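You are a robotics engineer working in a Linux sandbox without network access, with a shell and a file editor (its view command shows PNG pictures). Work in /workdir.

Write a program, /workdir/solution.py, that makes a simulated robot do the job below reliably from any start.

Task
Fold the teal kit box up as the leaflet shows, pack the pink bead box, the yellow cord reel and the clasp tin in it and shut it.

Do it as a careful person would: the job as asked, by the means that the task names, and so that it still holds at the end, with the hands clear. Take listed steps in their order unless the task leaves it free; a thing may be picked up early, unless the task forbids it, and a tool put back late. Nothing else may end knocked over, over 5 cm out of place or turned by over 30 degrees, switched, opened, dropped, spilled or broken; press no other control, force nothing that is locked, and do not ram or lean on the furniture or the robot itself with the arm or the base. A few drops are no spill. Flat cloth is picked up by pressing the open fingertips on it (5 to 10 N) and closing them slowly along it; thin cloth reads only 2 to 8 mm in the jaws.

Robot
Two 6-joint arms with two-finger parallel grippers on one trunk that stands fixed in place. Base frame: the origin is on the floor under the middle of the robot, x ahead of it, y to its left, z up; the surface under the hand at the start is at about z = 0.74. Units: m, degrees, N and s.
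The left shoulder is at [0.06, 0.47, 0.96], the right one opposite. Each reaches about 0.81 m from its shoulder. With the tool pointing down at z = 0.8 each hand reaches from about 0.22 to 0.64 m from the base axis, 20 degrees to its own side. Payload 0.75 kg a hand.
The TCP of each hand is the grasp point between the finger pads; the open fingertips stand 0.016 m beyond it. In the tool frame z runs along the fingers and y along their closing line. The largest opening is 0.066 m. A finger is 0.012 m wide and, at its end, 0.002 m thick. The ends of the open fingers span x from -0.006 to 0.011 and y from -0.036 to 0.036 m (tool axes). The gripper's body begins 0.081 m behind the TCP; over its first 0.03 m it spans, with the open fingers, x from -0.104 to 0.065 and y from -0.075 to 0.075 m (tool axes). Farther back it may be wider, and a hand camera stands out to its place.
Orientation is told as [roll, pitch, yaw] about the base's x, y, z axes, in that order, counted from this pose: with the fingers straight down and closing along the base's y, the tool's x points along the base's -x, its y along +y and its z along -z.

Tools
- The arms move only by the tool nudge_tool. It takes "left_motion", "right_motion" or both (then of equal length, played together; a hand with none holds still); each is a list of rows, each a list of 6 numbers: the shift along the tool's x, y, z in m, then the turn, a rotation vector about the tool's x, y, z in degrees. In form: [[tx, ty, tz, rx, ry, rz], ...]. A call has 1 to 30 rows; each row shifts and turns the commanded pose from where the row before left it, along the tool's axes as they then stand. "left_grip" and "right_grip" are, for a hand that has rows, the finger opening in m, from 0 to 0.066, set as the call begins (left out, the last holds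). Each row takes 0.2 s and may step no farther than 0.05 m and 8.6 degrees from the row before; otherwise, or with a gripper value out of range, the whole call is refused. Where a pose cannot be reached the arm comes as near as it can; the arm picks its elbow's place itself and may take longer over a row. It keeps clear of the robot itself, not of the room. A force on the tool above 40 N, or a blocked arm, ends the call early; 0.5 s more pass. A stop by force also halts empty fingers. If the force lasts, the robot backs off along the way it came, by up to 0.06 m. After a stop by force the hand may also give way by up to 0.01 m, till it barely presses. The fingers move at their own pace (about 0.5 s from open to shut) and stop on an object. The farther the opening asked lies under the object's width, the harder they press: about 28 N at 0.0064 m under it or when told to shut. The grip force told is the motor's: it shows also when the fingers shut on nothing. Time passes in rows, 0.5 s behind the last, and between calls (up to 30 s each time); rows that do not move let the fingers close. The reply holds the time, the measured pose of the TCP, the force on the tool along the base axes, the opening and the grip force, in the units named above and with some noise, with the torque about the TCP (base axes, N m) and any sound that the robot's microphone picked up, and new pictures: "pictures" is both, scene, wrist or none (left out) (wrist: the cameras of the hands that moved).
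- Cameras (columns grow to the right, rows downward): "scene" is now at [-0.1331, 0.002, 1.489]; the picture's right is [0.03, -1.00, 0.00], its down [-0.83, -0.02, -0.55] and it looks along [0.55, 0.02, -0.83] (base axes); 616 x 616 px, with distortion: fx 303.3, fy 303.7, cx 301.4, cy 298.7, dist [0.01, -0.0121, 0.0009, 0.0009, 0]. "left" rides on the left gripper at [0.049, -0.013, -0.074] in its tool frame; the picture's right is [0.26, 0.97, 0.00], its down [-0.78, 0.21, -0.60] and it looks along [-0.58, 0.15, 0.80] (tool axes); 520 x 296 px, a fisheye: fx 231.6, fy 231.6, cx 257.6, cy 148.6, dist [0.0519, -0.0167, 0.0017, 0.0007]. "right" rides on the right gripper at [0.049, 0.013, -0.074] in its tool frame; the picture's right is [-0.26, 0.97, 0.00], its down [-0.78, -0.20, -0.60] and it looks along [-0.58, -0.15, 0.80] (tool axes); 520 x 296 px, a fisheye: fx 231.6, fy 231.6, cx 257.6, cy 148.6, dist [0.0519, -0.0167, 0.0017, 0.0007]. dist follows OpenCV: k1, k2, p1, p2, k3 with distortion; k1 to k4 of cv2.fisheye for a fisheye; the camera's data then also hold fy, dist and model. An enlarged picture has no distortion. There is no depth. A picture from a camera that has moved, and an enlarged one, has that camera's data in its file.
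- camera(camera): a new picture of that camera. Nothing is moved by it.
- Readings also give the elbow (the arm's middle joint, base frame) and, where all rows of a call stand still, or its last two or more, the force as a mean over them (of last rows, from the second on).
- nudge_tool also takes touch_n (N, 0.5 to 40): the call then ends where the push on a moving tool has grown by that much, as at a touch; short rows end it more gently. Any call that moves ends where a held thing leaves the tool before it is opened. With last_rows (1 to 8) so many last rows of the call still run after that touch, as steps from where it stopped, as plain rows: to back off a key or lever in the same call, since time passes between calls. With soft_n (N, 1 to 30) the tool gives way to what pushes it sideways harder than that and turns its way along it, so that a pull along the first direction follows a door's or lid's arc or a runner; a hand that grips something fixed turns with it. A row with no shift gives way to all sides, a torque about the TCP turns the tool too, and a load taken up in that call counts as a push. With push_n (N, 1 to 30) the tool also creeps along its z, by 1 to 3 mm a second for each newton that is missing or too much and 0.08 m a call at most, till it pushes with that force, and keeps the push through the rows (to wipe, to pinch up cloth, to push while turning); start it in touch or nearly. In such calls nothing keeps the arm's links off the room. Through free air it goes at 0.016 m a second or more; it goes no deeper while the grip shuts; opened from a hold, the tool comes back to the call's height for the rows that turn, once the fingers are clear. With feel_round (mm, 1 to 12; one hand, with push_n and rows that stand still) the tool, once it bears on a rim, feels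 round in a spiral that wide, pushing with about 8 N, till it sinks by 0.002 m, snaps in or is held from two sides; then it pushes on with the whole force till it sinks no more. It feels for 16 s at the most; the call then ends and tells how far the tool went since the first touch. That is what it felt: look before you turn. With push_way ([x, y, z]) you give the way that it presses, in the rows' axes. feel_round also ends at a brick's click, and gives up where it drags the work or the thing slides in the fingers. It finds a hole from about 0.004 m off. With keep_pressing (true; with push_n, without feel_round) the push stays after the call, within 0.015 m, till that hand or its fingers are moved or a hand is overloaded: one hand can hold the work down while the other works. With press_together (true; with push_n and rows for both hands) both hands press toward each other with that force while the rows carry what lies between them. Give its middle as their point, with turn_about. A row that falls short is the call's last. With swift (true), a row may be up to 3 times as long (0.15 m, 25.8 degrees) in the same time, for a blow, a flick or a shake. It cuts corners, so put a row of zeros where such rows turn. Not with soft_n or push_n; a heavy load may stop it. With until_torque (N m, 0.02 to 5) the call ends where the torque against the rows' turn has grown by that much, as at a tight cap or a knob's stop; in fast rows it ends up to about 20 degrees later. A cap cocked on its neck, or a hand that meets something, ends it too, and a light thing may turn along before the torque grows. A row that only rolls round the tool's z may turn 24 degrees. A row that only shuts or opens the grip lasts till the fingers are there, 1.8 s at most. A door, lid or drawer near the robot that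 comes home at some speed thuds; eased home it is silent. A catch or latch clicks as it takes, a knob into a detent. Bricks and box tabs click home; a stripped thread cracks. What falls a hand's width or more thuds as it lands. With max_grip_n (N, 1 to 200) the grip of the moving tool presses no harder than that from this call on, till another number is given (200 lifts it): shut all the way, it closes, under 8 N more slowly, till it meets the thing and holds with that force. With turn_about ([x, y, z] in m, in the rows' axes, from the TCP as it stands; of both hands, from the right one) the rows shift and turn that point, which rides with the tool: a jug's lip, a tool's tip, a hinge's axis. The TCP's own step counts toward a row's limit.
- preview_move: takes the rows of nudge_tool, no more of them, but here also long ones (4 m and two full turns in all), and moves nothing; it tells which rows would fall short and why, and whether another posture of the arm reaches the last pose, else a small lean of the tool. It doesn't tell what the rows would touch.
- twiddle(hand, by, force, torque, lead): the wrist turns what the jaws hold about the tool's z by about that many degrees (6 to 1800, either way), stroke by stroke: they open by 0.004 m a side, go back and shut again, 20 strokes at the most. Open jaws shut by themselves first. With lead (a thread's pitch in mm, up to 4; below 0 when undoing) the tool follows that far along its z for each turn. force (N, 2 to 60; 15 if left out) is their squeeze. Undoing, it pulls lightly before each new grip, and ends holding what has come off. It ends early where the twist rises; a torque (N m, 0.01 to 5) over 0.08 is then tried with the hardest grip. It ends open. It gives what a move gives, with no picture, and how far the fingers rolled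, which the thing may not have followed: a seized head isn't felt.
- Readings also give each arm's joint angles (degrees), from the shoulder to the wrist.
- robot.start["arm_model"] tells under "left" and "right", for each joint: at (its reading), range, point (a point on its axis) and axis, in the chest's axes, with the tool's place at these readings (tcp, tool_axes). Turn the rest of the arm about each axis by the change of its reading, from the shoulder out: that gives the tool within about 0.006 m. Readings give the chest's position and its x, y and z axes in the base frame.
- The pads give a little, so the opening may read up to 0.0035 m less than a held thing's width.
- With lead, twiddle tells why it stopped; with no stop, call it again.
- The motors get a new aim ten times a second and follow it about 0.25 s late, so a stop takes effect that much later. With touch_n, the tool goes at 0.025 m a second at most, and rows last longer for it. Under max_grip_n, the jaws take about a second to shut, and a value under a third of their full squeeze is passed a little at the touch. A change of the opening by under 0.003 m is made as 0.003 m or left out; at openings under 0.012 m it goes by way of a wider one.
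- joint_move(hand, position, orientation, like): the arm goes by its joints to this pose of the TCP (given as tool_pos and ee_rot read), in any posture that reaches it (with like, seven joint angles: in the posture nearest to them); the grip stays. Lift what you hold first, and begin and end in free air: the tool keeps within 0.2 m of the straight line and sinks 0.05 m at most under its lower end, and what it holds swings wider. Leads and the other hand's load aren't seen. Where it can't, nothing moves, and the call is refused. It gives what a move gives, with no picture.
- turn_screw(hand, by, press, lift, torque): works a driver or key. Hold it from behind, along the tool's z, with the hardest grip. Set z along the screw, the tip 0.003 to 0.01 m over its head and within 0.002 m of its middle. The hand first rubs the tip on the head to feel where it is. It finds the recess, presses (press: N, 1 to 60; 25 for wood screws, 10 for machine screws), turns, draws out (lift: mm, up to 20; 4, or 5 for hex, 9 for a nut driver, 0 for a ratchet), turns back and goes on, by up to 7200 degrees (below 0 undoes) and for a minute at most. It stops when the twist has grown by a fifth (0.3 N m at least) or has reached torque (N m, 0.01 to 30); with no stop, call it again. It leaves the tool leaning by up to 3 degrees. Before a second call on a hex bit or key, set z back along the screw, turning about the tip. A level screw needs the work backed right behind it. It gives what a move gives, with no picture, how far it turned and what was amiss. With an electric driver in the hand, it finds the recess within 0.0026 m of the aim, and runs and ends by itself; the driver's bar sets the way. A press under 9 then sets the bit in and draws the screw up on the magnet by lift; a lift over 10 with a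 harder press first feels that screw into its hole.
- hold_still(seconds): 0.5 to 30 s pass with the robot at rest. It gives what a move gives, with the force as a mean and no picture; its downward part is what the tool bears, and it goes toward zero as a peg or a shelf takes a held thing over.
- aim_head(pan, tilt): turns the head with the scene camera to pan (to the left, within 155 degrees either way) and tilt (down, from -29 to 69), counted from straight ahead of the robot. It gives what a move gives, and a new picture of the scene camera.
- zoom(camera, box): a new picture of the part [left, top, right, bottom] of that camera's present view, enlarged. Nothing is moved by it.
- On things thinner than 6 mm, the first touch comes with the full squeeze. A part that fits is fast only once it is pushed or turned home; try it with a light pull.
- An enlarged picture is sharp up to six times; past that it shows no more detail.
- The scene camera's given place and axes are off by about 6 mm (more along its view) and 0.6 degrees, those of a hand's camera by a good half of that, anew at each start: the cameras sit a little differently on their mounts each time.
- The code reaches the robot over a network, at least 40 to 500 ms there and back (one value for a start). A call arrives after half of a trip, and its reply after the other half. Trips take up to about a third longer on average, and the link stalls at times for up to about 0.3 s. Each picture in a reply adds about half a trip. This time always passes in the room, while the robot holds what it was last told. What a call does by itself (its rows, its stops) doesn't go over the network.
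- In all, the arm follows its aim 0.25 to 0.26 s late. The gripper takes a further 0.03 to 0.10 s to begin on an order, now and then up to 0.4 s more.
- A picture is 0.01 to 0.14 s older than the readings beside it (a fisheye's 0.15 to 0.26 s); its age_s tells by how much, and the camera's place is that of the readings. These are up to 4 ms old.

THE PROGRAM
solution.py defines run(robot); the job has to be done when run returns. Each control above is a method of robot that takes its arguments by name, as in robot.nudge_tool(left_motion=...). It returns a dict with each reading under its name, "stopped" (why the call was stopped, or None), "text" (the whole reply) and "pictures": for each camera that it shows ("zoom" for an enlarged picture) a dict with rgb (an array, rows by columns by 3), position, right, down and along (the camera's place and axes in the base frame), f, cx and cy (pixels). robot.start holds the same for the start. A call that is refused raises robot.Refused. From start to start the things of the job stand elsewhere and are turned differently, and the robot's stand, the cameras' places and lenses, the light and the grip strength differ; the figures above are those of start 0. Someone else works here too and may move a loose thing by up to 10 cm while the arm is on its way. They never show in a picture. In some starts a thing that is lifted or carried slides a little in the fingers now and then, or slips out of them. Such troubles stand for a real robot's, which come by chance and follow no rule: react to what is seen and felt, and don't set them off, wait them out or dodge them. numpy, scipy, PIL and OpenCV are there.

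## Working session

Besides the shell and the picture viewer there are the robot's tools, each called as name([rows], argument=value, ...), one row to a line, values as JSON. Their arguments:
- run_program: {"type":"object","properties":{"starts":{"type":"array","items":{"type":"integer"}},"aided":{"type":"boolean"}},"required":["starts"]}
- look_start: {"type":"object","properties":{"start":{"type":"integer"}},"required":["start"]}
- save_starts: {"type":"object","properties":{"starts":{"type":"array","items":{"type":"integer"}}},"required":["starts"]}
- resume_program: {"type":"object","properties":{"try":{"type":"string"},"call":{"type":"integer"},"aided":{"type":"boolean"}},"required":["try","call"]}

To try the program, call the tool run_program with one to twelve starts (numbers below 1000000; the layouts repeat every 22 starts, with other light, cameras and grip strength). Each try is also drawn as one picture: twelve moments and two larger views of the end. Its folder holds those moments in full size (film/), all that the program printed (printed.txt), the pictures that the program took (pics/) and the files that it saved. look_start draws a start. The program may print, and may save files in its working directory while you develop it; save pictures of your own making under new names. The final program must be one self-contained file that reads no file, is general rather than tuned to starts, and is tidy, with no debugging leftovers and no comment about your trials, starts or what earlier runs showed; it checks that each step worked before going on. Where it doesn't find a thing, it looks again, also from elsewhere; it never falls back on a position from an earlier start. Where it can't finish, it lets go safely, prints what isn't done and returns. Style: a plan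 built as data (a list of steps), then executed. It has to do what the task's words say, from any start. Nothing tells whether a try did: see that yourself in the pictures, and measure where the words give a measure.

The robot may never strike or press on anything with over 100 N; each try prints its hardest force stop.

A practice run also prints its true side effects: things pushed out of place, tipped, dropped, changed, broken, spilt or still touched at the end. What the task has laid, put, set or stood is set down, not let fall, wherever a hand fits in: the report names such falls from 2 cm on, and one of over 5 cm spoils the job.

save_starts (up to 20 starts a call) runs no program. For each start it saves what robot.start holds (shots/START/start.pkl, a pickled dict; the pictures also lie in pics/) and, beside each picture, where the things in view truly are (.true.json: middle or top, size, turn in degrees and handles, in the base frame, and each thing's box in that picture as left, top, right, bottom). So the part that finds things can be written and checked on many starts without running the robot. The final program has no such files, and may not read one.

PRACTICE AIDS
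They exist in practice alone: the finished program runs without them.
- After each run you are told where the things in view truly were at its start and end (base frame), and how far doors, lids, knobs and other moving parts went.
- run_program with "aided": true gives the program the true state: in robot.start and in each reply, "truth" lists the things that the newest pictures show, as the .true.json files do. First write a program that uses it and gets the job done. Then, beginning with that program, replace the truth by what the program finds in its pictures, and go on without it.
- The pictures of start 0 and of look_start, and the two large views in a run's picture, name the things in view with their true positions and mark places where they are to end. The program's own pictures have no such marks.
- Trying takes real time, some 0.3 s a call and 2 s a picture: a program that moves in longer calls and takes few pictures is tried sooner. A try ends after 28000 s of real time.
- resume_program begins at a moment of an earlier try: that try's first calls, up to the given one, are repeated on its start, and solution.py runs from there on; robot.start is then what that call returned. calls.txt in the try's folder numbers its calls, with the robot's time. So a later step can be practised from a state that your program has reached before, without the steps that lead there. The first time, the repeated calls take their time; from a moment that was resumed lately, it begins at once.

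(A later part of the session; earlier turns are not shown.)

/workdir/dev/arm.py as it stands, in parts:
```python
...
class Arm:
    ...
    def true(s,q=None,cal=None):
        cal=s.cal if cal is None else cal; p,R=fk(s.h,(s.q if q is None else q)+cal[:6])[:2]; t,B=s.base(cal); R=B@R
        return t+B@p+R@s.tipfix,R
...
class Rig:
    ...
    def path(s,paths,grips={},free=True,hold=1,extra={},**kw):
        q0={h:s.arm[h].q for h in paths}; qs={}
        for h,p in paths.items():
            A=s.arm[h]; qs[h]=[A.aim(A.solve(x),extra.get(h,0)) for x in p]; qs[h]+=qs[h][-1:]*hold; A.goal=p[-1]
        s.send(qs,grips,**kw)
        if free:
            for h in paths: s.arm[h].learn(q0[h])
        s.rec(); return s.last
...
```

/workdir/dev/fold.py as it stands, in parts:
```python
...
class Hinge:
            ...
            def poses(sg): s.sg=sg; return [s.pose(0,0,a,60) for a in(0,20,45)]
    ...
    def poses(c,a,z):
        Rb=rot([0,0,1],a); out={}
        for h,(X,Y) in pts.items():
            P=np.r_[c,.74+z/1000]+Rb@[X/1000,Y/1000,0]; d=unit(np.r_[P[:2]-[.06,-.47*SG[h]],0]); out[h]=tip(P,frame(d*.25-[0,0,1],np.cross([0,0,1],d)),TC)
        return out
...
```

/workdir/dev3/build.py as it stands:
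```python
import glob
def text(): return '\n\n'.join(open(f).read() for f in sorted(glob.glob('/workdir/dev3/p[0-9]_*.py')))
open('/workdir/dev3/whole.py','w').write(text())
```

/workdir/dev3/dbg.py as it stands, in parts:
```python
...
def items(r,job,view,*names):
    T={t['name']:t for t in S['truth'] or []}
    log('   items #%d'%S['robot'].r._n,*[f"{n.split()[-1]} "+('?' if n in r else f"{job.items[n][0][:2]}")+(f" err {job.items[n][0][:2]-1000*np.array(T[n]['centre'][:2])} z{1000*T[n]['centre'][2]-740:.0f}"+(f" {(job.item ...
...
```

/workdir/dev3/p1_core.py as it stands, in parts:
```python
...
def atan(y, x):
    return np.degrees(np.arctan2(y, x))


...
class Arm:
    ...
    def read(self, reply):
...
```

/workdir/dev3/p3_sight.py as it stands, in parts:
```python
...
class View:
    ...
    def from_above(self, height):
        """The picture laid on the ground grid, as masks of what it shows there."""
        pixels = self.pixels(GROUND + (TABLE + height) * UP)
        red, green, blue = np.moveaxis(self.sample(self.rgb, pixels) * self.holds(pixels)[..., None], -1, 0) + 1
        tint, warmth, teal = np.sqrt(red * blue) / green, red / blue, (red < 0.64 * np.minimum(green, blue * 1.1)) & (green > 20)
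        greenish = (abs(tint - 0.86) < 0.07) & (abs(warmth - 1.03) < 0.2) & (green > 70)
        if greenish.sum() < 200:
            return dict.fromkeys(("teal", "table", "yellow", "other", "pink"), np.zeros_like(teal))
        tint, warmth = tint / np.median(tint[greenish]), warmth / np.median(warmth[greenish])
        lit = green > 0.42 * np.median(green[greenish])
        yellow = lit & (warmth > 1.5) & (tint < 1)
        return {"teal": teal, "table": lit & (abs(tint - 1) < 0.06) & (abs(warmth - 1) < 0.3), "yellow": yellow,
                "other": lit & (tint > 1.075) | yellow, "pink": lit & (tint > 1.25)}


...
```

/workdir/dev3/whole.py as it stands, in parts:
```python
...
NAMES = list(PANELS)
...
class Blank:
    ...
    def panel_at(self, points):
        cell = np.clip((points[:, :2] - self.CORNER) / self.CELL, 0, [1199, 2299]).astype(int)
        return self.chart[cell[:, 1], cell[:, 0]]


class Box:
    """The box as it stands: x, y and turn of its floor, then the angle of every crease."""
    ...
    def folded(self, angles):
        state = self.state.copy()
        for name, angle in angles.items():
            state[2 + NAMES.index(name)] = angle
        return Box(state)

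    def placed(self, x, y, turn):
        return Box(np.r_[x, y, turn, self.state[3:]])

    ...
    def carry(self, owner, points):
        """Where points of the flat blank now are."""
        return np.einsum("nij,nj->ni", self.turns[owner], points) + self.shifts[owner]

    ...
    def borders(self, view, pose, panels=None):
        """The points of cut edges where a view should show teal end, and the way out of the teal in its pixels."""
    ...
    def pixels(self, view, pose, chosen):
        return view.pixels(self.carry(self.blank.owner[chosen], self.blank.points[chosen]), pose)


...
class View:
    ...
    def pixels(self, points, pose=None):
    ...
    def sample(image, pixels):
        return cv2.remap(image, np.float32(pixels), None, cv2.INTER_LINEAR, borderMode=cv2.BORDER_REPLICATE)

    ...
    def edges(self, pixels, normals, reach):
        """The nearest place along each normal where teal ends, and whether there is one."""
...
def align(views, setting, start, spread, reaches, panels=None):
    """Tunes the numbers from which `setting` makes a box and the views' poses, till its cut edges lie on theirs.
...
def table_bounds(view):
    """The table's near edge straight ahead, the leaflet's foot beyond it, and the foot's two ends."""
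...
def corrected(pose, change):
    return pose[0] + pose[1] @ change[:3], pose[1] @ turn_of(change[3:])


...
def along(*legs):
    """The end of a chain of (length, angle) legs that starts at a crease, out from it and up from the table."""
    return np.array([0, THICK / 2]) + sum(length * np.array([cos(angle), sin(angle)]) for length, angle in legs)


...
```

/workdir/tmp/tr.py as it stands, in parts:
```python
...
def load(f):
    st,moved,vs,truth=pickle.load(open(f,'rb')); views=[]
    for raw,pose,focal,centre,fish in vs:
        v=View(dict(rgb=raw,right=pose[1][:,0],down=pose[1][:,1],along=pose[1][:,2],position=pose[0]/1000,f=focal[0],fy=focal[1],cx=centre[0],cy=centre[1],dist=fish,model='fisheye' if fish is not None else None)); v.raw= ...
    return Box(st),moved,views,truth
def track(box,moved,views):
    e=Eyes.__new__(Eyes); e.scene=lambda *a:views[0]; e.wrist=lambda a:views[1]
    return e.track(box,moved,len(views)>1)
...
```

View /workdir/tmp/a.png

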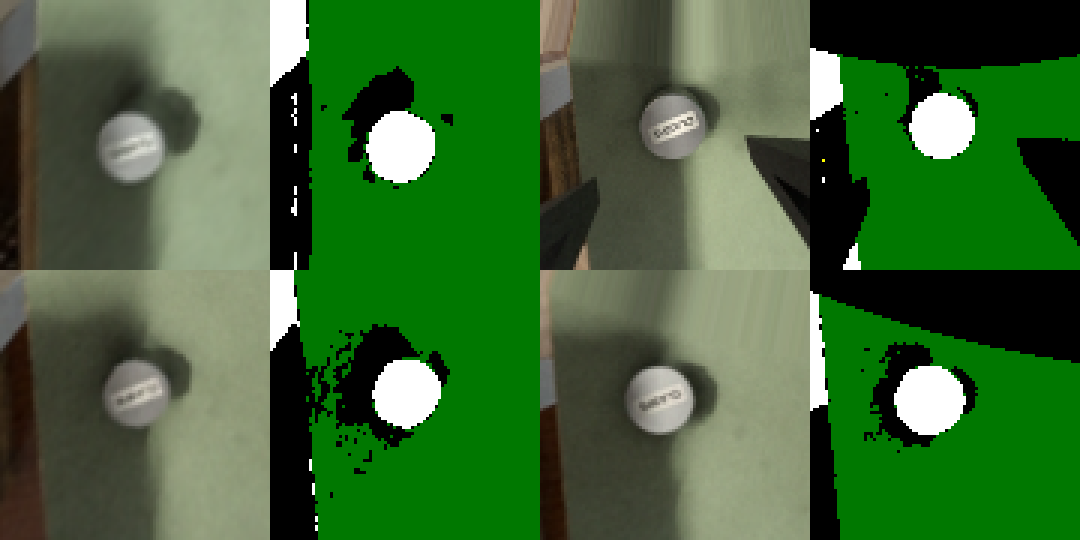

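```bash
cd /workdir && python3 - <<'E'
import re
p='dev3/p3_sight.py'; s=open(p).read()
s=s.replace('''        lit = green > 0.42 * np.median(green[greenish])
''','''        light = green / np.median(green[greenish])
        lit = light > 0.38
''').replace('''"table": lit & (abs(tint - 1) < 0.06)''','''"table": (light > 0.2) & (abs(tint - 1) < 0.07)''')
open(p,'w').write(s)
E
python3 dev3/build.py; python3 tmp/it.py 077_start4 1094_,1100_,1103_,1114_,1116_,1118_; python3 tmp/it.py shots; sed -n 1,45p runs/077_start4/log.txt; cat tmp/tr.py
```

```text
1094_zoom.png reel[428.  28.]0 box[368.  80.]132 tin[ 476. -446.]0
1100_right.png tin[ 462. -446.]0
1103_zoom.png reel[428.  28.]0 box[368.  80.]132 tin[ 474. -446.]0
1114_right.png reel[374.  -8.]0 tin[ 458. -442.]0
1116_right.png tin[ 462. -456.]0
1118_right.png tin[ 486. -458.]0
 0  | s b[ 5. -8.]-1 r[ 5. -9.] t[10. -9.]  | l b[ 3. 12.]-1 r[-1.  5.] t-  | r b[ -7. -40.]11 r- t- 
 1  | s b[19.  3.]0 r[22. -3.] t[ 9. -4.]  | l b- r[-14. -11.] t-  | r b- r- t[-13.  20.] 
 2  | s b[0. 7.]1 r[-1.  5.] t[-3.  9.]  | l b- r[5. 9.] t-  | r b- r- t[-3.  5.] 
 3  | s b[18. -5.]2 r[20. -5.] t[ 19. -12.]  | l b[ 24. 323.]-2 r[16.  3.] t-  | r b- r- t[-15.  24.] 
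 4  | s b[  5. -11.]-2 r[  7. -13.] t[11. -4.]  | l b[ 13. -11.]-6 r[17. -3.] t-  | r b- r- t- 
 5  | s b[-3. -8.]-2 r[  0. -12.] t[-6. -2.]  | l b- r- t-  | r b[-25. -18.]18 r[-40. -24.] t- 
 6  | s b[ 7. -9.]-2 r[  6. -10.] t[ 0. -6.]  | l b[17. -1.]-2 r[14. -6.] t-  | r b- r- t- 
 7  | s b[-13.   6.]1 r[-20.  15.] t[-10.  15.]  | l b- r[-24. -11.] t-  | r b[ -5. -54.]1 r- t[ 14. -31.] 
 8  | s b[-2.  1.]1 r[ 2. -2.] t-  | l b[-6. -3.]1 r[-12.   0.] t-  | r b[-20. -35.]1 r- t[21. -6.] 
 9  | s b[10.  6.]-1 r[14.  7.] t[7. 1.]  | l b[-6. 34.]-1 r[-10.  31.] t-  | r b[-26. -24.]3 r- t- 
10  | s b[ 8. -3.]2 r[ 8. -3.] t[-2. -8.]  | l b[12. 25.]-6 r[ 0. 15.] t-  | r b[-16.  25.]2 r- t- 
11  | s b[5. 8.]1 r- t[11.  1.]  | l b[ 3. -4.]-3 r[  4. -14.] t-  | r b[17. 20.]1 r- t- 
12  | s b[ 0. -6.]2 r[ 3. -6.] t[-2.  5.]  | l b[26. 18.]-6 r[15. 32.] t-  | r b- r[37.  8.] t[-36.   7.] 
13  | s b[-5. -1.]-4 r[-2. -6.] t[ 7. -6.]  | l b[-9. -7.]0 r[-28.  -6.] t-  | r b[ 21. -29.]0 r- t- 
14  | s b[ 5. 10.]-1 r[ 6. 14.] t[11.  2.]  | l b[ 5. -6.]3 r[-2. -6.] t-  | r b[-3. -2.]-1 r[6. 0.] t[-47.   8.] 
15  | s b[15. 10.]0 r[24. 13.] t[21. -2.]  | l b- r[-4. -3.] t-  | r b[7. 6.]-16 r[ 6. 27.] t- 
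16  | s b[ -1. -14.]6 r[ -2. -13.] t[ -4. -12.]  | l b[  1. -10.]-2 r[ -6. -11.] t-  | r b- r- t- 
17  | s b[12. 13.]0 r[12. 17.] t[11.  7.]  | l b[28. 29.]-4 r[42. 43.] t-  | r b[-26. -15.]0 r[-18. -13.] t- 
18  | s b[13. -3.]-1 r[14. -3.] t[19. -3.]  | l b- r[10. -5.] t-  | r b- r[-10.  -1.] t- 
19  | s b[-13.  -4.]2 r[-14.  -2.] t[-14.   7.]  | l b[25. -8.]-2 r[ 24. -14.] t-  | r b[ -3. -46.]-6 r- t[-14. -25.] 
20  | s b[ 6. -9.]0 r[  8. -10.] t[ 10. -16.]  | l b- r[-18. -26.] t-  | r b- r- t- 
21  | s b[ 2. -7.]0 r[ 1. -6.] t[ 0. -1.]  | l b[  0. -13.]0 r[ 1. -4.] t-  | r b[-28. -23.]0 r- t- 
1.2701187133789062
=== 0 find and measure the blank #3 t=2 real=1
   find #8 [434.2  84.4 -23.2] err [ 5.4 -8.3  0.1]
   find #70 [434.4  84.5 -23.2] err [ 5.7 -8.2  0.1]
   cal #70 [428.4  95.7 -22.8] err [-0.4  3.   0.5]
   fits [34.6 53.  61.9 81.3] bounds 260.0 624.0 [-154.  272.]
## done: find and measure the blank
=== 1 clear the work area #72 t=82 real=53
   items #73 box [536. 356.] err [-3.  5.] z10 2deg reel [400. 456.] err [-5.  3.] z10 tin [ 468. -350.] err [5. 6.] z9
   way right [100   0] [ 468. -440.] 100
   items #77 tin [ 466. -350.] err [3. 6.] z9
   items #89 tin [ 472. -438.] err [6. 5.] z9
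## done: clear the work area
=== 2 loosen the inner wall #90 t=110 real=72
   look 84 #91 [428.5  95.7 -22.9] err [-0.2  2.9  0.4] iw=4(-0)
   find #110 [407.6  85.6 -10.4] err [-0.4  2.6  0.3]
   find #128 [400.5  90.9  -3.7] err [-0.5  2.6  0.2]
   look 87/49 #132 [399.9  90.8  -3.7] err [-1.1  2.4  0.5] iw=6(-0)
   look 87/48 #144 [395.2  91.7  -3.1] err [-1.2  2.3  0.5] iw=6(-0)
   look 86/47 #157 [395.5  91.6  -3. ] err [-1.1  2.2  0.6] iw=6(0)
   look 86/47 #169 [395.7  91.5  -3. ] err [-1.3  2.5  0.3] iw=5(-0)
   look 85/47 #181 [396.1  91.4  -3. ] err [-1.3  2.4  0.5] iw=6(0)
   look 87/47 #193 [391.2  91.6  -2.5] err [-1.2  2.2  0.4] iw=5(-0)
   look 87/47 #206 [391.4  91.5  -2.5] err [-1.2  2.1  0.5] iw=5(-0)
   look 86/46 #219 [393.3  90.1  -2.6] err [-1.5  2.3  0.7] iw=5(-0)
   look 86/47 #229 [394.7  88.5  -2.7] err [-1.5  2.5  0.6] iw=5(0)
   look 86/46 #241 [394.9  88.   -2.6] err [-1.5  2.4  0.4] iw=7(1)
   look 85/47 #251 [394.9  88.1  -2.6] err [-1.5  2.5  0.4] wt=-1(6) iw=17(8)
## done: loosen the inner wall
=== 3 fold the far side up #252 t=373 real=203
   look 86 #253 [394.8  88.1  -2.5] err [-1.6  2.5  0.4] wt=-1(6) iw=17(8) fs=1(0)
   look 87/80 #258 [394.9  88.   -2.5] err [-1.5  2.4  0.4] wt=-1(6) iw=17(8) fs=1(0)
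   look 86/81 #270 [390.5  87.2  -1.4] err [-1.3  2.4  0.5] wt=-1(6) iw=17(8) fs=4(3)
    > #275 stopped in row 15 (left hand): the held thing left the tool; the commanded pose is now the measured one
   look 87/79 #283 [382.9  88.6   0.1] err [-1.5  2.2  0.5] wt=-1(6) iw=17(8) fs=10(8)
   look 89/75 #295 [382.6  90.5   0.9] err [-0.8  2.1  0.5] wt=-1(6) iw=17(8) fs=25(23)
   look 90/71 #307 [384.2  90.6   0.9] err [-0.4  2.2  0.5] wt=-1(6) iw=17(8) fs=38(37)
   look 91/70 #329 [383.2  90.4   0.9] err [-1.2  2.   0.6] wt=-1(6) iw=17(8) fs=67(67)
## done: fold the far side up
=== 4 fold the near side up #330 t=485 real=255
   look 91 #331 [383.   90.4   0.9] err [-1.4  2.   0.6] wt=-1(6) iw=16(8) ns=2(0)
   look 76/80 #336 [383.4  90.3   0.9] err [-1.   1.9  0.6] wt=-1(6) iw=16(8) ns=1(0)
   look 75/80 #346 [384.6  89.6   1. ] err [-0.8  2.   0.6] wt=-1(6) iw=16(8) ns=9(8)
   look 76/77 #358 [384.3  89.6   1. ] err [-1.1  2.   0.7] wt=-1(6) iw=16(8) ns=25(24)
   look 79/77 #369 [385.4  88.9   1. ] err [-1.   2.3  0.6] wt=-1(6) iw=16(8) ns=37(36)
   look 74/78 #391 [392.1  85.8   0.8] err [-1.1  2.   0.8] wt=-1(6) iw=16(8) ns=67(66)
import sys,glob,pickle,time; sys.path.insert(0,'/workdir/dev3')
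from whole import *
np.set_printoptions(precision=1,suppress=True,linewidth=200)
def load(f):
    st,moved,vs,truth=pickle.load(open(f,'rb')); views=[]
    for raw,pose,focal,centre,fish in vs:
        v=View(dict(rgb=raw,right=pose[1][:,0],down=pose[1][:,1],along=pose[1][:,2],position=pose[0]/1000,f=focal[0],fy=focal[1],cx=centre[0],cy=centre[1],dist=fish,model='fisheye' if fish is not None else None)); v.raw=raw; views.append(v)
    return Box(st),moved,views,truth
def track(box,moved,views):
    e=Eyes.__new__(Eyes); e.scene=lambda *a:views[0]; e.wrist=lambda a:views[1]
    return e.track(box,moved,len(views)>1)
def draw(boxes,views,out='/workdir/tmp/a.png'):
    ims=[]
    for v in views:
        im=np.ascontiguousarray(v.raw[...,::-1]).copy()
        for b,c in zip(boxes,[(0,0,255),(0,255,255)]):
            ch,_=b.borders(v,v.pose)
            for p in b.pixels(v,v.pose,ch): cv2.circle(im,tuple(np.int32(p.round())),1,c,-1)
        ims.append(im)
    H=max(i.shape[0] for i in ims); cv2.imwrite(out,np.hstack([np.pad(i,((0,H-i.shape[0]),(0,0),(0,0))) for i in ims]))
if __name__=='__main__':
    f=glob.glob(f'/workdir/runs/{sys.argv[1]}*/tr_{int(sys.argv[2]):04d}.pkl')[0]; box,moved,views,truth=load(f); t=time.time()
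    r=track(box,moved,views); print(moved,'\n',{n:round(r[n]) for n in NAMES[1:]},r.state[:3],'\n',truth,time.time()-t); draw([r],views)
```

```bash
cd /workdir && cat > tmp/res.py <<'E'
import sys; sys.path.insert(0,'/workdir/tmp')
from tr import *
def overlay(box,v,panels,scale=5,pad=12,pose=None):
    pose=pose or v.pose
    ch,n=box.borders(v,pose,[NAMES.index(p) for p in panels]); px=box.pixels(v,pose,ch); f,g=v.edges(px,n,3)
    lo=np.maximum(px.min(0)-pad,0).astype(int); hi=(px.max(0)+pad).astype(int)
    im=cv2.resize(np.uint8(np.clip(v.raw[lo[1]:hi[1],lo[0]:hi[0],::-1]*1.3,0,255)),None,fx=scale,fy=scale,interpolation=cv2.INTER_CUBIC)
    for p,q,ok in zip(px,f,g):
        cv2.circle(im,tuple(np.int32((p-lo+.5)*scale)),2,(0,0,255),-1)
        if ok: cv2.circle(im,tuple(np.int32((q-lo+.5)*scale)),1,(0,255,255),-1)
    return im
def side(ims):
    H=max(i.shape[0] for i in ims); return np.hstack([np.pad(i,((0,H-i.shape[0]),(0,4),(0,0))) for i in ims])
if __name__=='__main__':
    box,moved,views,truth=load(glob.glob(f'/workdir/runs/{sys.argv[1]}*/tr_{int(sys.argv[2]):04d}.pkl')[0]); r=track(box,moved,views)
    t=r.folded({k:a for k,a in truth[1].items() if k in NAMES})
    cv2.imwrite('tmp/a.png',side([overlay(t,v,sys.argv[3].split(','),int(s)) for v,s in zip(views,sys.argv[4].split(','))]))
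E
python3 tmp/res.py 077_start4 157 "front wall,wall top,inner wall" 4,4
```

```text
(no output)
```

View /workdir/tmp/a.png

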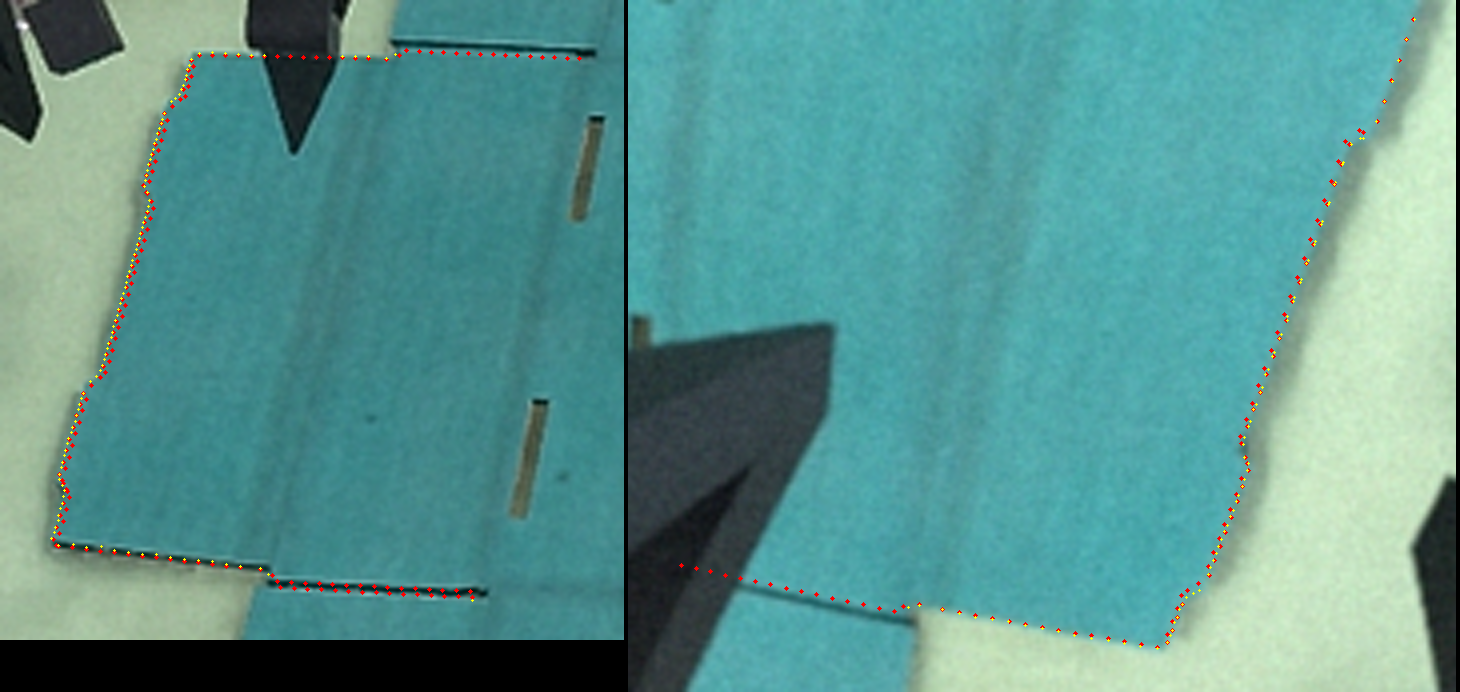

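```bash
cd /workdir && cat > tmp/seg.py <<'E'
import sys; sys.path.insert(0,'/workdir/tmp')
from tr import *
import collections
B=Box.blank; acc=collections.defaultdict(list)
for run in sorted(glob.glob('runs/077_start*')):
    fs=sorted(glob.glob(run+'/tr_*.pkl'))
    b=load(fs[min(10,len(fs)-1)])[0]; print(run,{n:round(b[n],1) for n in NAMES[1:8]})
    for f in fs[::2]:
        box,moved,views,(pl,A)=load(f)
        if len(views)<2 or len(A)<14: continue
        box=box.folded({k:a for k,a in A.items() if k in NAMES}); poses=[v.pose for v in views]
        st=lambda n:(box.placed(*n[:3]),[poses[0],corrected(poses[1],n[3:])])
        n,_,fit=align(views,st,np.r_[box.state[:3],np.zeros(6)],np.r_[10,10,2,.6,.6,.6,.15,.15,.15],(12,5,3,2)); box,poses=st(n)
        for k,(v,pose) in enumerate(zip(views,poses)):
            ch,nm=box.borders(v,pose); px=box.pixels(v,pose,ch); fo,g=v.edges(px,nm,2.5)
            out=np.c_[B.along[ch,1],-B.along[ch,0],0*ch]; out*=np.where(B.panel_at(B.points[ch]+out)<0,1,-1)[:,None]
            rate=((v.pixels(box.carry(B.owner[ch],B.points[ch]+out),pose)-px)*nm).sum(1); r=((fo-px)*nm).sum(1)
            for i in np.flatnonzero(g&(rate>.45)&(box.turns[B.owner[ch],2,2]>.97)):
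                acc[(NAMES[B.owner[ch[i]]],int(round(atan(out[i,1],out[i,0]))),k)].append((r[i]/rate[i],r[i]))
for key in sorted({k[:2] for k in acc}):
    if len(acc[key+(0,)])+len(acc[key+(1,)])>150: print(key,*[f"| n={len(a)} mm {np.median(np.array(a)[:,0]):.2f} px {np.median(np.array(a)[:,1]):.2f}" if a else '| -' for a in (acc[key+(0,)],acc[key+(1,)])])
E
python3 tmp/seg.py
```

```text
runs/077_start0 {'front wall': np.float64(0.4), 'wall top': np.float64(-0.6), 'inner wall': np.float64(14.0), 'back wall': np.float64(0.4), 'lid': np.float64(-0.2), 'flap': np.float64(0.2), 'far side': np.float64(61.4)}
runs/077_start17 {'front wall': np.float64(-0.9), 'wall top': np.float64(0.1), 'inner wall': np.float64(15.1), 'back wall': np.float64(-0.1), 'lid': np.float64(0.0), 'flap': np.float64(-0.1), 'far side': np.float64(69.2)}
runs/077_start19 {'front wall': np.float64(0.1), 'wall top': np.float64(-0.3), 'inner wall': np.float64(15.7), 'back wall': np.float64(0.2), 'lid': np.float64(-0.3), 'flap': np.float64(-0.0), 'far side': np.float64(67.8)}
runs/077_start4 {'front wall': np.float64(0.1), 'wall top': np.float64(-0.8), 'inner wall': np.float64(5.1), 'back wall': np.float64(0.3), 'lid': np.float64(-0.1), 'flap': np.float64(-0.1), 'far side': np.float64(1.1)}
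runs/077_start5 {'front wall': np.float64(0.2), 'wall top': np.float64(0.2), 'inner wall': np.float64(18.0), 'back wall': np.float64(0.2), 'lid': np.float64(-0.3), 'flap': np.float64(0.4), 'far side': np.float64(62.6)}
runs/077_start9 {'front wall': np.float64(0.4), 'wall top': np.float64(-0.7), 'inner wall': np.float64(16.9), 'back wall': np.float64(0.4), 'lid': np.float64(-0.0), 'flap': np.float64(-0.4), 'far side': np.float64(65.0)}
```

```bash
cd /workdir && python3 - <<'E'
import sys; sys.path.insert(0,'/workdir/tmp')
from tr import *
for n in (157,283): print(load(f'runs/077_start4/tr_{n:04d}.pkl')[3])
E
sed -i 's/ or len(A)<14//; /print(run,{/d' tmp/seg.py; sed -i 's/^    for f in fs\[::2\]/    for f in fs[::2]/' tmp/seg.py; python3 tmp/seg.py
```

```text
(array([396.6,  89.4,  -3.6]), {'inner wall': 0.5, 'wall top': 1.2, 'front wall': -0.0, 'far front ear': 0.0, 'near front ear': 0.0, 'far side': 0.0, 'near side': 0.1, 'back wall': 0.0, 'far back ear': 0.0, 'near back ear': 0.0})
(array([384.4,  86.4,  -0.3]), {'far side': 8.2, 'far front ear': 0.1, 'front wall': 0.1, 'far back ear': 0.0, 'wall top': 5.8, 'inner wall': 7.6, 'back wall': -0.0, 'near side': 0.1, 'near front ear': 0.0, 'far wing': 0.2})
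('back wall', -90) | n=325 mm 0.92 px 0.97 | n=42 mm -0.95 px -0.44
('back wall', 0) | n=814 mm -0.87 px -0.69 | n=737 mm -0.79 px -0.67
('back wall', 180) | n=1313 mm -0.62 px -0.63 | n=505 mm -0.85 px -0.83
('far back ear', -180) | n=160 mm -1.48 px -1.03 | n=124 mm -0.70 px -0.63
('far back ear', -90) | n=285 mm 0.53 px 0.47 | n=39 mm -0.27 px -0.13
('far back ear', 0) | n=165 mm 0.30 px 0.20 | n=84 mm -0.13 px -0.12
('far front ear', 0) | n=165 mm 0.24 px 0.15 | n=135 mm -0.02 px -0.02
('far front ear', 90) | n=285 mm 0.61 px 0.52 | n=171 mm -0.11 px -0.12
('far side', 0) | n=705 mm -0.03 px -0.02 | n=379 mm -0.11 px -0.13
('far wing', -67) | n=881 mm 0.52 px 0.43 | n=42 mm 0.24 px 0.34
('far wing', 0) | n=1494 mm 0.53 px 0.36 | n=877 mm 0.21 px 0.18
('far wing', 29) | n=268 mm 0.23 px 0.17 | n=112 mm 0.06 px 0.05
('far wing', 33) | n=212 mm 0.55 px 0.43 | n=49 mm 0.53 px 0.31
('far wing', 43) | n=213 mm 0.53 px 0.43 | n=38 mm 0.54 px 0.37
('far wing', 60) | n=193 mm 0.10 px 0.09 | n=21 mm -0.37 px -0.26
('far wing', 78) | n=159 mm -0.27 px -0.25 | n=36 mm -0.25 px -0.14
('flap', -164) | n=1283 mm 0.11 px 0.10 | n=221 mm -0.09 px -0.05
('flap', -90) | n=6316 mm 0.03 px 0.03 | n=385 mm -0.08 px -0.11
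('flap', -16) | n=1175 mm 0.65 px 0.47 | n=377 mm -0.28 px -0.15
('floor', -180) | n=118 mm 0.32 px 0.26 | n=75 mm 0.12 px 0.14
('floor', -90) | n=1976 mm -0.38 px -0.36 | n=1133 mm -0.08 px -0.10
('floor', 0) | n=91 mm -0.04 px -0.03 | n=134 mm -0.12 px -0.12
('floor', 90) | n=1834 mm -0.16 px -0.15 | n=1389 mm -0.19 px -0.23
('front wall', -180) | n=340 mm -0.08 px -0.07 | n=104 mm 0.24 px 0.35
('front wall', 0) | n=243 mm 0.42 px 0.29 | n=119 mm -0.31 px -0.25
('front wall', 90) | n=140 mm 1.00 px 0.95 | n=47 mm 0.98 px 1.02
('inner wall', 3) | n=359 mm -0.24 px -0.17 | n=196 mm -0.32 px -0.27
('inner wall', 90) | n=3017 mm 0.31 px 0.31 | n=613 mm 0.16 px 0.21
('inner wall', 177) | n=552 mm -0.14 px -0.12 | n=88 mm -0.02 px -0.03
('lid', -90) | n=275 mm 0.78 px 0.74 | n=22 mm 0.34 px 0.34
('lid', 0) | n=330 mm 0.76 px 0.57 | n=110 mm 0.38 px 0.32
('lid', 180) | n=385 mm 1.46 px 1.35 | n=61 mm 0.83 px 0.59
('near back ear', -150) | n=252 mm 0.12 px 0.12 | n=37 mm 0.17 px 0.12
('near back ear', -90) | n=700 mm 0.36 px 0.36 | n=54 mm 0.01 px 0.00
('near back ear', 0) | n=515 mm -0.58 px -0.51 | n=175 mm -0.87 px -0.75
('near back ear', 180) | n=385 mm -0.04 px -0.03 | n=126 mm -0.25 px -0.23
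('near front ear', -180) | n=385 mm -0.00 px -0.00 | n=13 mm 0.23 px 0.35
('near front ear', 0) | n=150 mm -0.89 px -0.80 | n=35 mm -0.73 px -1.06
('near front ear', 90) | n=700 mm 0.66 px 0.68 | -
('near front ear', 150) | n=414 mm -0.10 px -0.10 | -
('near side', 180) | n=1645 mm -0.27 px -0.26 | n=1051 mm -0.29 px -0.30
('near wing', -180) | n=2088 mm 0.40 px 0.39 | n=1225 mm 0.20 px 0.14
('near wing', -113) | n=2253 mm 0.28 px 0.31 | n=26 mm 0.10 px 0.15
('near wing', 102) | n=338 mm -0.64 px -0.65 | n=38 mm -0.63 px -0.41
('near wing', 120) | n=297 mm -0.41 px -0.39 | n=65 mm -0.56 px -0.37
('near wing', 137) | n=358 mm 0.55 px 0.53 | n=219 mm 0.15 px 0.11
('near wing', 147) | n=348 mm 0.46 px 0.42 | n=229 mm 0.40 px 0.31
('near wing', 151) | n=439 mm -0.04 px -0.04 | n=245 mm 0.33 px 0.22
```

```bash
cd /workdir && tail -22 runs/077_start0/log.txt | cut -c1-170; ls runs/077_start{0,9,17}/tr_* | awk -F/ '{a[$2]=a[$2]" "$3} END{for(k in a){n=split(a[k],b," "); print k,b[n-7],b[n-6],b[n-5],b[n-4],b[n-3],b[n-2],b[n-1],b[n]}}'; grep -A8 "shut the lid #" runs/077_start{9,17}/log.txt | cut -c1-190
```

```text
   look 88 #959 [392.   62.3  -0.3] err [ 2.   0.1 -0.3] fw=96(90) bw=30 lid=1(-1)
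   look 87 #964 [393.4  62.7   0.1] err [3.  0.1 0.4] fw=96(89)
   look 76 #978 [391.1  66.7   0.2] err [ 2.4 -1.  -0.2] fw=96(90) wt=83(94) iw=96(85) lid=60(59)
   look 85/44 #1008 [390.7  59.9  -0.1] err [ 2.1 -7.4  0.2] fw=96(90) wt=83(94) iw=96(85) lid=95(95)
   misfit 0.030
## trouble (shut the lid): the lid does not stay shut
   find #1015 [390.6  68.7  -0.1] err [ 1.6  1.5 -0.1] fw=96(90) wt=83(94) iw=96(85)
   find #1017 [390.6  68.8  -0.1] err [ 1.6  1.6 -0.1] fw=96(90) wt=83(94) iw=96(85)
   look 55 #1018 [390.6  74.4   0. ] err [1.6 7.2 0. ] fw=96(90) wt=83(94) iw=96(85) bw=85 lid=80
   look 75/0 #1027 [390.   69.2   0.1] err [1.7 1.1 0.1] fw=96(90) wt=83(94) iw=96(86) lid=75(94)
## trouble (shut the lid): the lid does not stay shut
   find #1033 [390.   69.2   0.2] err [2.  1.  0.2] fw=96(90) wt=83(94) iw=96(86)
   find #1035 [390.1  69.5   0.3] err [2.1 1.3 0.3] fw=96(90) wt=83(94) iw=96(86)
   look 58 #1036 [390.1  74.8   0.2] err [2.1 6.6 0.2] fw=96(90) wt=83(94) iw=96(86) bw=81 lid=78
   look 73/0 #1045 [389.9  69.2   0.1] err [1.6 1.1 0.1] fw=96(90) wt=83(94) iw=96(86) lid=74(94)
## trouble (shut the lid): the lid does not stay shut
   find #1051 [389.8  69.1   0.2] err [1.8 0.9 0.2] fw=96(90) wt=83(94) iw=96(86)
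   find #1053 [389.8  69.6   0.3] err [1.8 1.4 0.3] fw=96(90) wt=83(94) iw=96(86)
   look 56 #1054 [389.9  74.8   0.2] err [1.9 6.6 0.2] fw=96(90) wt=83(94) iw=96(86) bw=81 lid=78
   look 74/2 #1063 [389.9  69.1   0.1] err [1.6 1.  0.1] fw=96(90) wt=83(94) iw=96(86) lid=74(94)
## trouble (shut the lid): the lid does not stay shut
GAVE UP
077_start9 tr_0965.pkl tr_0995.pkl tr_1004.pkl tr_1013.pkl tr_1022.pkl tr_1033.pkl tr_1042.pkl tr_1051.pkl
077_start17 tr_0791.pkl tr_0821.pkl tr_0830.pkl tr_0840.pkl tr_0849.pkl tr_0858.pkl tr_0867.pkl tr_0876.pkl
077_start0 tr_0978.pkl tr_1008.pkl tr_1018.pkl tr_1027.pkl tr_1036.pkl tr_1045.pkl tr_1054.pkl tr_1063.pkl
runs/077_start9/log.txt:=== 17 shut the lid #944 t=1402 real=738
runs/077_start9/log.txt-   find #946 [396.9  63.   -0.8] err [ 7.9 -3.7 -0.1] fw=95(90)
runs/077_start9/log.txt-   look 89 #947 [396.9  63.3  -0.8] err [ 7.9 -3.4 -0.2] fw=95(90) bw=31 lid=-1(-1)
runs/077_start9/log.txt-   look 88 #954 [397.5  63.3  -0.7] err [ 8.3 -3.5 -0. ] fw=95(89)
runs/077_start9/log.txt-   look 63 #965 [396.   69.3   0.2] err [ 8.  -4.1  0.2] fw=95(90) wt=83(90) iw=96(90) lid=57(56) fbe=86(90)
runs/077_start9/log.txt-   look 75/2 #995 [395.7  68.5  -0.2] err [ 8.1 -1.8  0.1] fw=96(90) wt=83(90) iw=96(90) lid=75(94)
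runs/077_start9/log.txt-## trouble (shut the lid): the lid does not stay shut
runs/077_start9/log.txt-   find #1001 [395.6  68.5  -0.2] err [ 7.6 -1.7 -0.2] fw=96(90) wt=83(90) iw=96(90)
runs/077_start9/log.txt-   find #1003 [395.3  68.5  -0.2] err [ 7.3 -1.7 -0.2] fw=96(90) wt=83(90) iw=96(90)
--
runs/077_start17/log.txt:=== 17 shut the lid #769 t=1140 real=624
runs/077_start17/log.txt-   find #771 [395.1  63.1  -0.9] err [10.1 -3.2 -0.2] fw=94(90)
runs/077_start17/log.txt-   look 88 #772 [395.1  63.2  -0.9] err [10.1 -3.  -0.2] fw=94(90) bw=30 lid=0(-1)
runs/077_start17/log.txt-   look 88 #778 [395.5  64.3  -0.7] err [10.3 -2.7 -0.1] fw=94(90)
runs/077_start17/log.txt-   look 74 #791 [394.3  69.4   0.1] err [10.  -3.3 -0.2] fw=94(90) wt=83(90) iw=96(90) lid=56(55) fbe=84(90)
runs/077_start17/log.txt-   look 77/3 #821 [393.8  68.8  -0.5] err [ 9.6 -0.8 -0.4] fw=94(90) wt=83(89) iw=96(90) lid=77(95)
runs/077_start17/log.txt-## trouble (shut the lid): the lid does not stay shut
runs/077_start17/log.txt-   find #827 [393.8  68.8  -0.5] err [ 9.8 -0.9 -0.5] fw=94(90) wt=83(89) iw=96(90)
runs/077_start17/log.txt-   find #829 [393.7  68.8  -0.4] err [ 9.7 -0.9 -0.4] fw=94(90) wt=83(89) iw=96(90)
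```

```bash
cd /workdir && cat > tmp/sh.py <<'E'
import sys; sys.path.insert(0,'/workdir/tmp')
from res import *
rows=[]
for run,n in (('0',1008),('9',995)):
    box,moved,views,truth=load(f'runs/077_start{run}/tr_{n:04d}.pkl'); print(truth)
    box=box.folded({'front wall':89.5,'wall top':90,'inner wall':90,'back wall':87.7,'lid':94,'flap':85})
    pl=align(views[:1],lambda p:(box.placed(*p),[views[0].pose]),box.state[:3],np.array([15,15,3.]),(12,5,3,2))[0]; box=box.placed(*pl); print(pl)
    ims=[]
    for v in views:
        im=np.uint8(np.clip(v.raw[...,::-1]*1.4,0,255)).copy(); ch,_=box.borders(v,v.pose)
        for p in box.pixels(v,v.pose,ch): cv2.circle(im,tuple(np.int32(p.round())),1,(0,0,255),-1)
        ims.append(im)
    rows.append(side(ims))
cv2.imwrite('tmp/a.png',np.vstack(rows))
E
python3 tmp/sh.py
```

```text
(array([388.6,  67.4,  -0.3]), {'wall top': 93.8, 'front wall': 89.5, 'inner wall': 85.4, 'flap': 85.2, 'far front ear': 89.6, 'near front ear': 89.6, 'lid': 94.6, 'far side': 89.7, 'far wing': 89.7, 'near side': 90.1, 'near wing': 88.8})
[390.8  66.5  -0.1]
(array([387.6,  70.4,  -0.3]), {'wall top': 89.6, 'front wall': 89.5, 'inner wall': 89.6, 'flap': 85.9, 'far front ear': 89.6, 'near front ear': 89.6, 'lid': 93.9, 'far side': 89.6, 'far wing': 88.3, 'near wing': 88.6, 'near side': 89.6})
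[395.4  68.7  -0.3]
```

View /workdir/tmp/a.png

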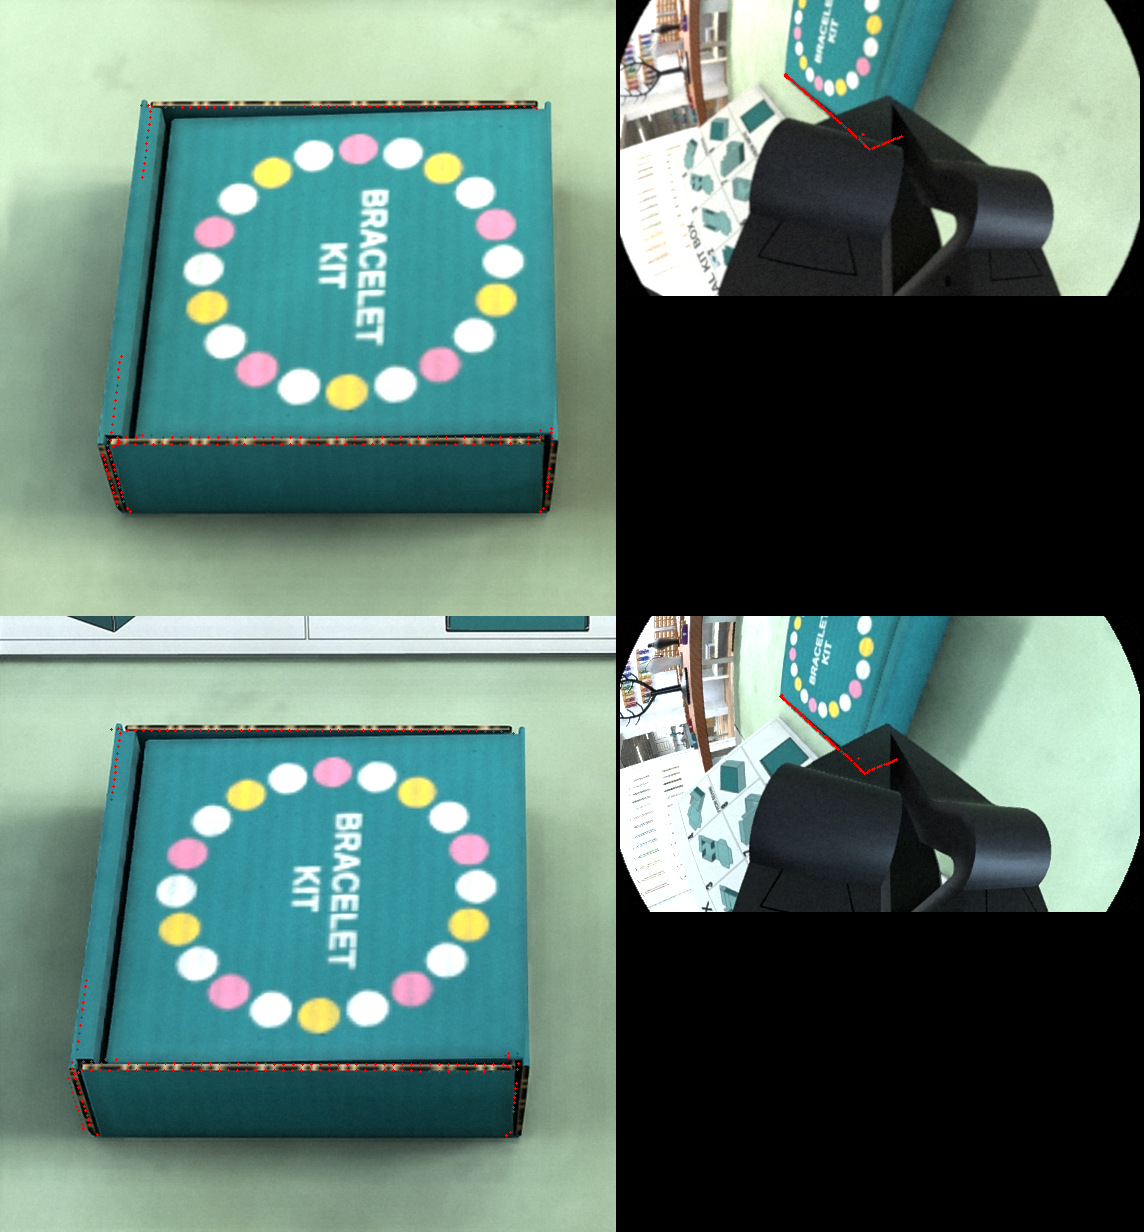

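```bash
cd /workdir && grep -B3 -A12 "near side up #" runs/077_start19/log.txt | cut -c1-210; grep "fits" runs/077_start19/log.txt; python3 - <<'E'
import sys; sys.path.insert(0,'/workdir/tmp')
from it import *
o=[]
for n in range(22):
    v=load(f'/workdir/shots/{n}/pics/000_scene.png'); T={t['name']:t for t in json.load(open(f'/workdir/shots/{n}/pics/000_scene.true.json'))['things']}
    b=table_bounds(v); o.append(f"{n}:{b[0]:.0f}/{b[1]:.0f}")
print(*o)
E
dev/s 077 | sed 's/|6.*//' | cut -c1-420
```

```text
   look 88/73 #211 [365.   87.9   0. ] err [1.6 0.5 0.4] fs=38(38)
   look 94/75 #231 [363.8  87.3   0.3] err [2.  0.5 0.3] fs=68(68)
## done: fold the far side up
=== 4 fold the near side up #232 t=313 real=171
   look 94 #233 [363.4  87.3   0.3] err [1.6 0.5 0.3] ns=0(0)
   find #250 [375.3  89.    0.5] err [ 1.3  0.8 -0.1]
   look 77/39 #254 [375.2  88.8   0.5] err [1.6 0.4 0.2] ns=0(0)
    > #255 left hand out of reach, approached as far as the arm can: row 4 (row 4: the arm would meet the robot's body; short by 0.005 m and 
## trouble (fold the near side up): the arm fell short of a pose
   find #261 [375.3  89.    0.5] err [ 1.3  0.8 -0.1]
   look 98 #262 [375.   88.9   0.5] err [ 1.   0.7 -0.1] ns=1
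   look 77/83 #266 [375.2  88.8   0.5] err [1.6 0.4 0.2] ns=0(0)
    > #267 left hand out of reach, approached as far as the arm can: row 4 (row 4: the arm would meet the robot's body; short by 0.005 m and 
## trouble (fold the near side up): the arm fell short of a pose
   find #273 [375.3  89.    0.5] err [ 1.3  0.8 -0.1]
   look 98 #274 [375.   88.9   0.5] err [ 1.   0.7 -0.2] ns=1
   fits [29.8 46.7 52.6 79.5] bounds 212.0 516.0 [-306.  120.]
0:256/624 1:234/598 2:244/578 3:268/636 4:262/630 5:300/676 6:307/680 7:292/666 8:300/672 9:224/582 10:254/618 11:256/636 12:222/562 13:252/614 14:308/680 15:232/592 16:298/662 17:260/638 18:268/640 19:212/518 20:258/624 21:304/672
077_start0 #956 t=1422 real=758 |0: e2,-0 [42 55 59 85]  |1: wl wl |2: F F -0 12 |3: F 0 8 25 38 LEFT LEFT 61 |4: F 0 9 25 38 67 79 |5: 87 ffe-18(-13) fbe-18(-13) 
077_start17 #769 t=1140 real=624 |0: e9,-4 [48 58 63 87 ]  |1: wl wl |2: F iw4(-0) 13 |3: F 0 7 23 36 68 |4: 0 9 25 38 68 80 |5: 86 ffe-18(-10) fbe-18(-13) 
077_start19 #232 t=313 real=171 |0: e2,0 [29 46 52 79]  |1: wl wl wr |2: F F 0 13 |3: 0 8 24 38 68 |4: F 0 <#255 left hand out of reach, approached as far as the arm can: row 4 (> !! the arm fell short of a pose!! F 0 <#267 left hand out of reach, approached as far as the arm can: row 4 (> !! the arm fell short of a pose!! F 0 <#279 left hand out of reach, approached as far as the arm can: row 4 (> !! the arm fell sh
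077_start4 #1030 t=1480 real=779 |0: e-0,3 [34 53 61 81]  |1: wr |2: F F iw6(-0) iw6(-0) iw6(0) iw5(-0) iw6(0) iw5(-0) iw5(-0) iw5(-0) iw5(0) iw7(1) wt-1(6) iw17(8) |3: wt-1(6) iw17(8) 0 wt-1(6) iw17(8) 3 LEFT wt-1(6) iw17(8) 8 wt-1(6) iw17(8) 23 wt-1(6) iw17(8) 37 wt-1(6) iw17(8) 67 |4: wt-1(6) iw16(8) 0 wt-1(6) iw16(8) 8 wt-1(6) iw16(8) 24 wt-1(6) iw16(8) 36 wt-1(6) iw16(8) 66 wt-1(6) iw16(8) 73 F wt-1(6) iw16(8) 7
077_start5 #543 t=872 real=421 |0: e-0,2 [46 61 66 84]  |1: wl wl |2: F F 0 iw8(3) 15 |3: 0 8 24 38 LEFT 62 |4: F 0 9 26 39 68 LEFT 78 |5: F 86 ffe-18(-11) fbe-18(-11) 
077_start9 #944 t=1402 real=738 |0: e8,-4 [46 58 65 83]  |1: wl wr |2: F iw4(-0) <#131 stopped in row 1 (left hand): the force on the tool passed its li> !! stopped in row 1 (left hand): the force on the tool passed its limit !! F |3: iw17(13) 0 iw17(13) 8 iw17(13) 24 iw17(13) 36 iw17(13) 66 |4: F iw17(13) 0 7 23 35 64 73 78 |5: F 86 ffe-18(-10) fbe-18(-11) 90 
```

```bash
cd /workdir && cat > tmp/sh2.py <<'E'
import sys; sys.path.insert(0,'/workdir/tmp')
from res import *
def rim(box,view,side):
    way=PANELS[side][2][0]; ys=np.linspace(-70,70,29)
    px,inner=(view.pixels(np.array([box.at(way*x,y,54.7) for y in ys])) for x in (HALF,HALF-4))
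    prof=view.sample(view.teal,px[:,None]+np.linspace(-1,1,9)[:,None]*(inner-px)[:,None])
    return prof
for f in sorted(glob.glob('runs/07[0-7]*/tr_*.pkl')):
    st=pickle.load(open(f,'rb')); 
    if 'lid' not in st[1]: continue
    box,moved,views,truth=load(f); A=truth[1]
    if A.get('lid',0)<50: continue
    box=box.folded({'front wall':89.5,'wall top':90,'inner wall':90,'back wall':88,'lid':93,'flap':86}); v=views[0]
    pl=align([v],lambda p:(box.placed(*p),[v.pose]),box.state[:3],np.array([15,15,3.]),(12,5,3,2))[0]; box=box.placed(*pl); o=[]
    for s in ('far side','near side'):
        ch,n=box.borders(v,v.pose,[NAMES.index(s)]); o.append(v.edges(box.pixels(v,v.pose,ch),n,4)[1].mean())
    print(f[5:],'lid',A.get('lid'),A.get('back wall'),np.round(pl-truth[0],0) if truth[0] is not None else '',np.round(np.array(o)*100))
E
python3 tmp/sh2.py; python3 -c "
import json; print([t['name'] for t in json.load(open('shots/19/pics/000_scene.true.json'))['things'] if 'teal' not in t['name']])"
```

```text
074_start1/tr_0026.pkl lid 58.9 90.5 [ 2. -3. -1.] [ 7. 76.]
075_start1/tr_0029.pkl lid 55.5 90.5 [ 2. -4. -0.] [ 9. 75.]
076_start1/tr_0027.pkl lid 57.5 90.5 [ 2. -3. -0.] [ 4. 74.]
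076_start1/tr_0057.pkl lid 93.6 87.8 [ 2. -5. -0.] [100.  95.]
077_start0/tr_0978.pkl lid 59.0 90.5 [ 2. -4. -0.] [ 7. 75.]
077_start0/tr_1008.pkl lid 94.6 None [ 2. -1.  0.] [100.  98.]
077_start0/tr_1027.pkl lid 94.5 None [2. 1. 0.] [100.  97.]
077_start0/tr_1045.pkl lid 94.5 None [2. 1. 0.] [100.  98.]
077_start0/tr_1063.pkl lid 94.5 None [2. 1. 0.] [100.  98.]
077_start17/tr_0791.pkl lid 55.1 90.5 [10. -8. -0.] [ 4. 73.]
077_start17/tr_0821.pkl lid 94.6 None [10. -1. -0.] [98. 89.]
077_start17/tr_0840.pkl lid 94.6 None [ 9. -1. -0.] [100.  95.]
077_start17/tr_0858.pkl lid 94.6 None [ 9. -1. -0.] [100.  96.]
077_start17/tr_0876.pkl lid 94.6 None [ 9. -1. -0.] [98. 96.]
077_start9/tr_0965.pkl lid 56.0 90.5 [ 8. -7.  0.] [ 4. 72.]
077_start9/tr_0995.pkl lid 93.9 None [ 8. -2.  0.] [100.  95.]
077_start9/tr_1013.pkl lid 93.9 None [ 8. -2. -0.] [100.  95.]
077_start9/tr_1033.pkl lid 94.6 None [ 8. -2. -0.] [100.  97.]
077_start9/tr_1051.pkl lid 94.6 None [ 8. -2. -0.] [100.  98.]
['pink bead box', 'yellow cord reel', 'clasp tin']
```

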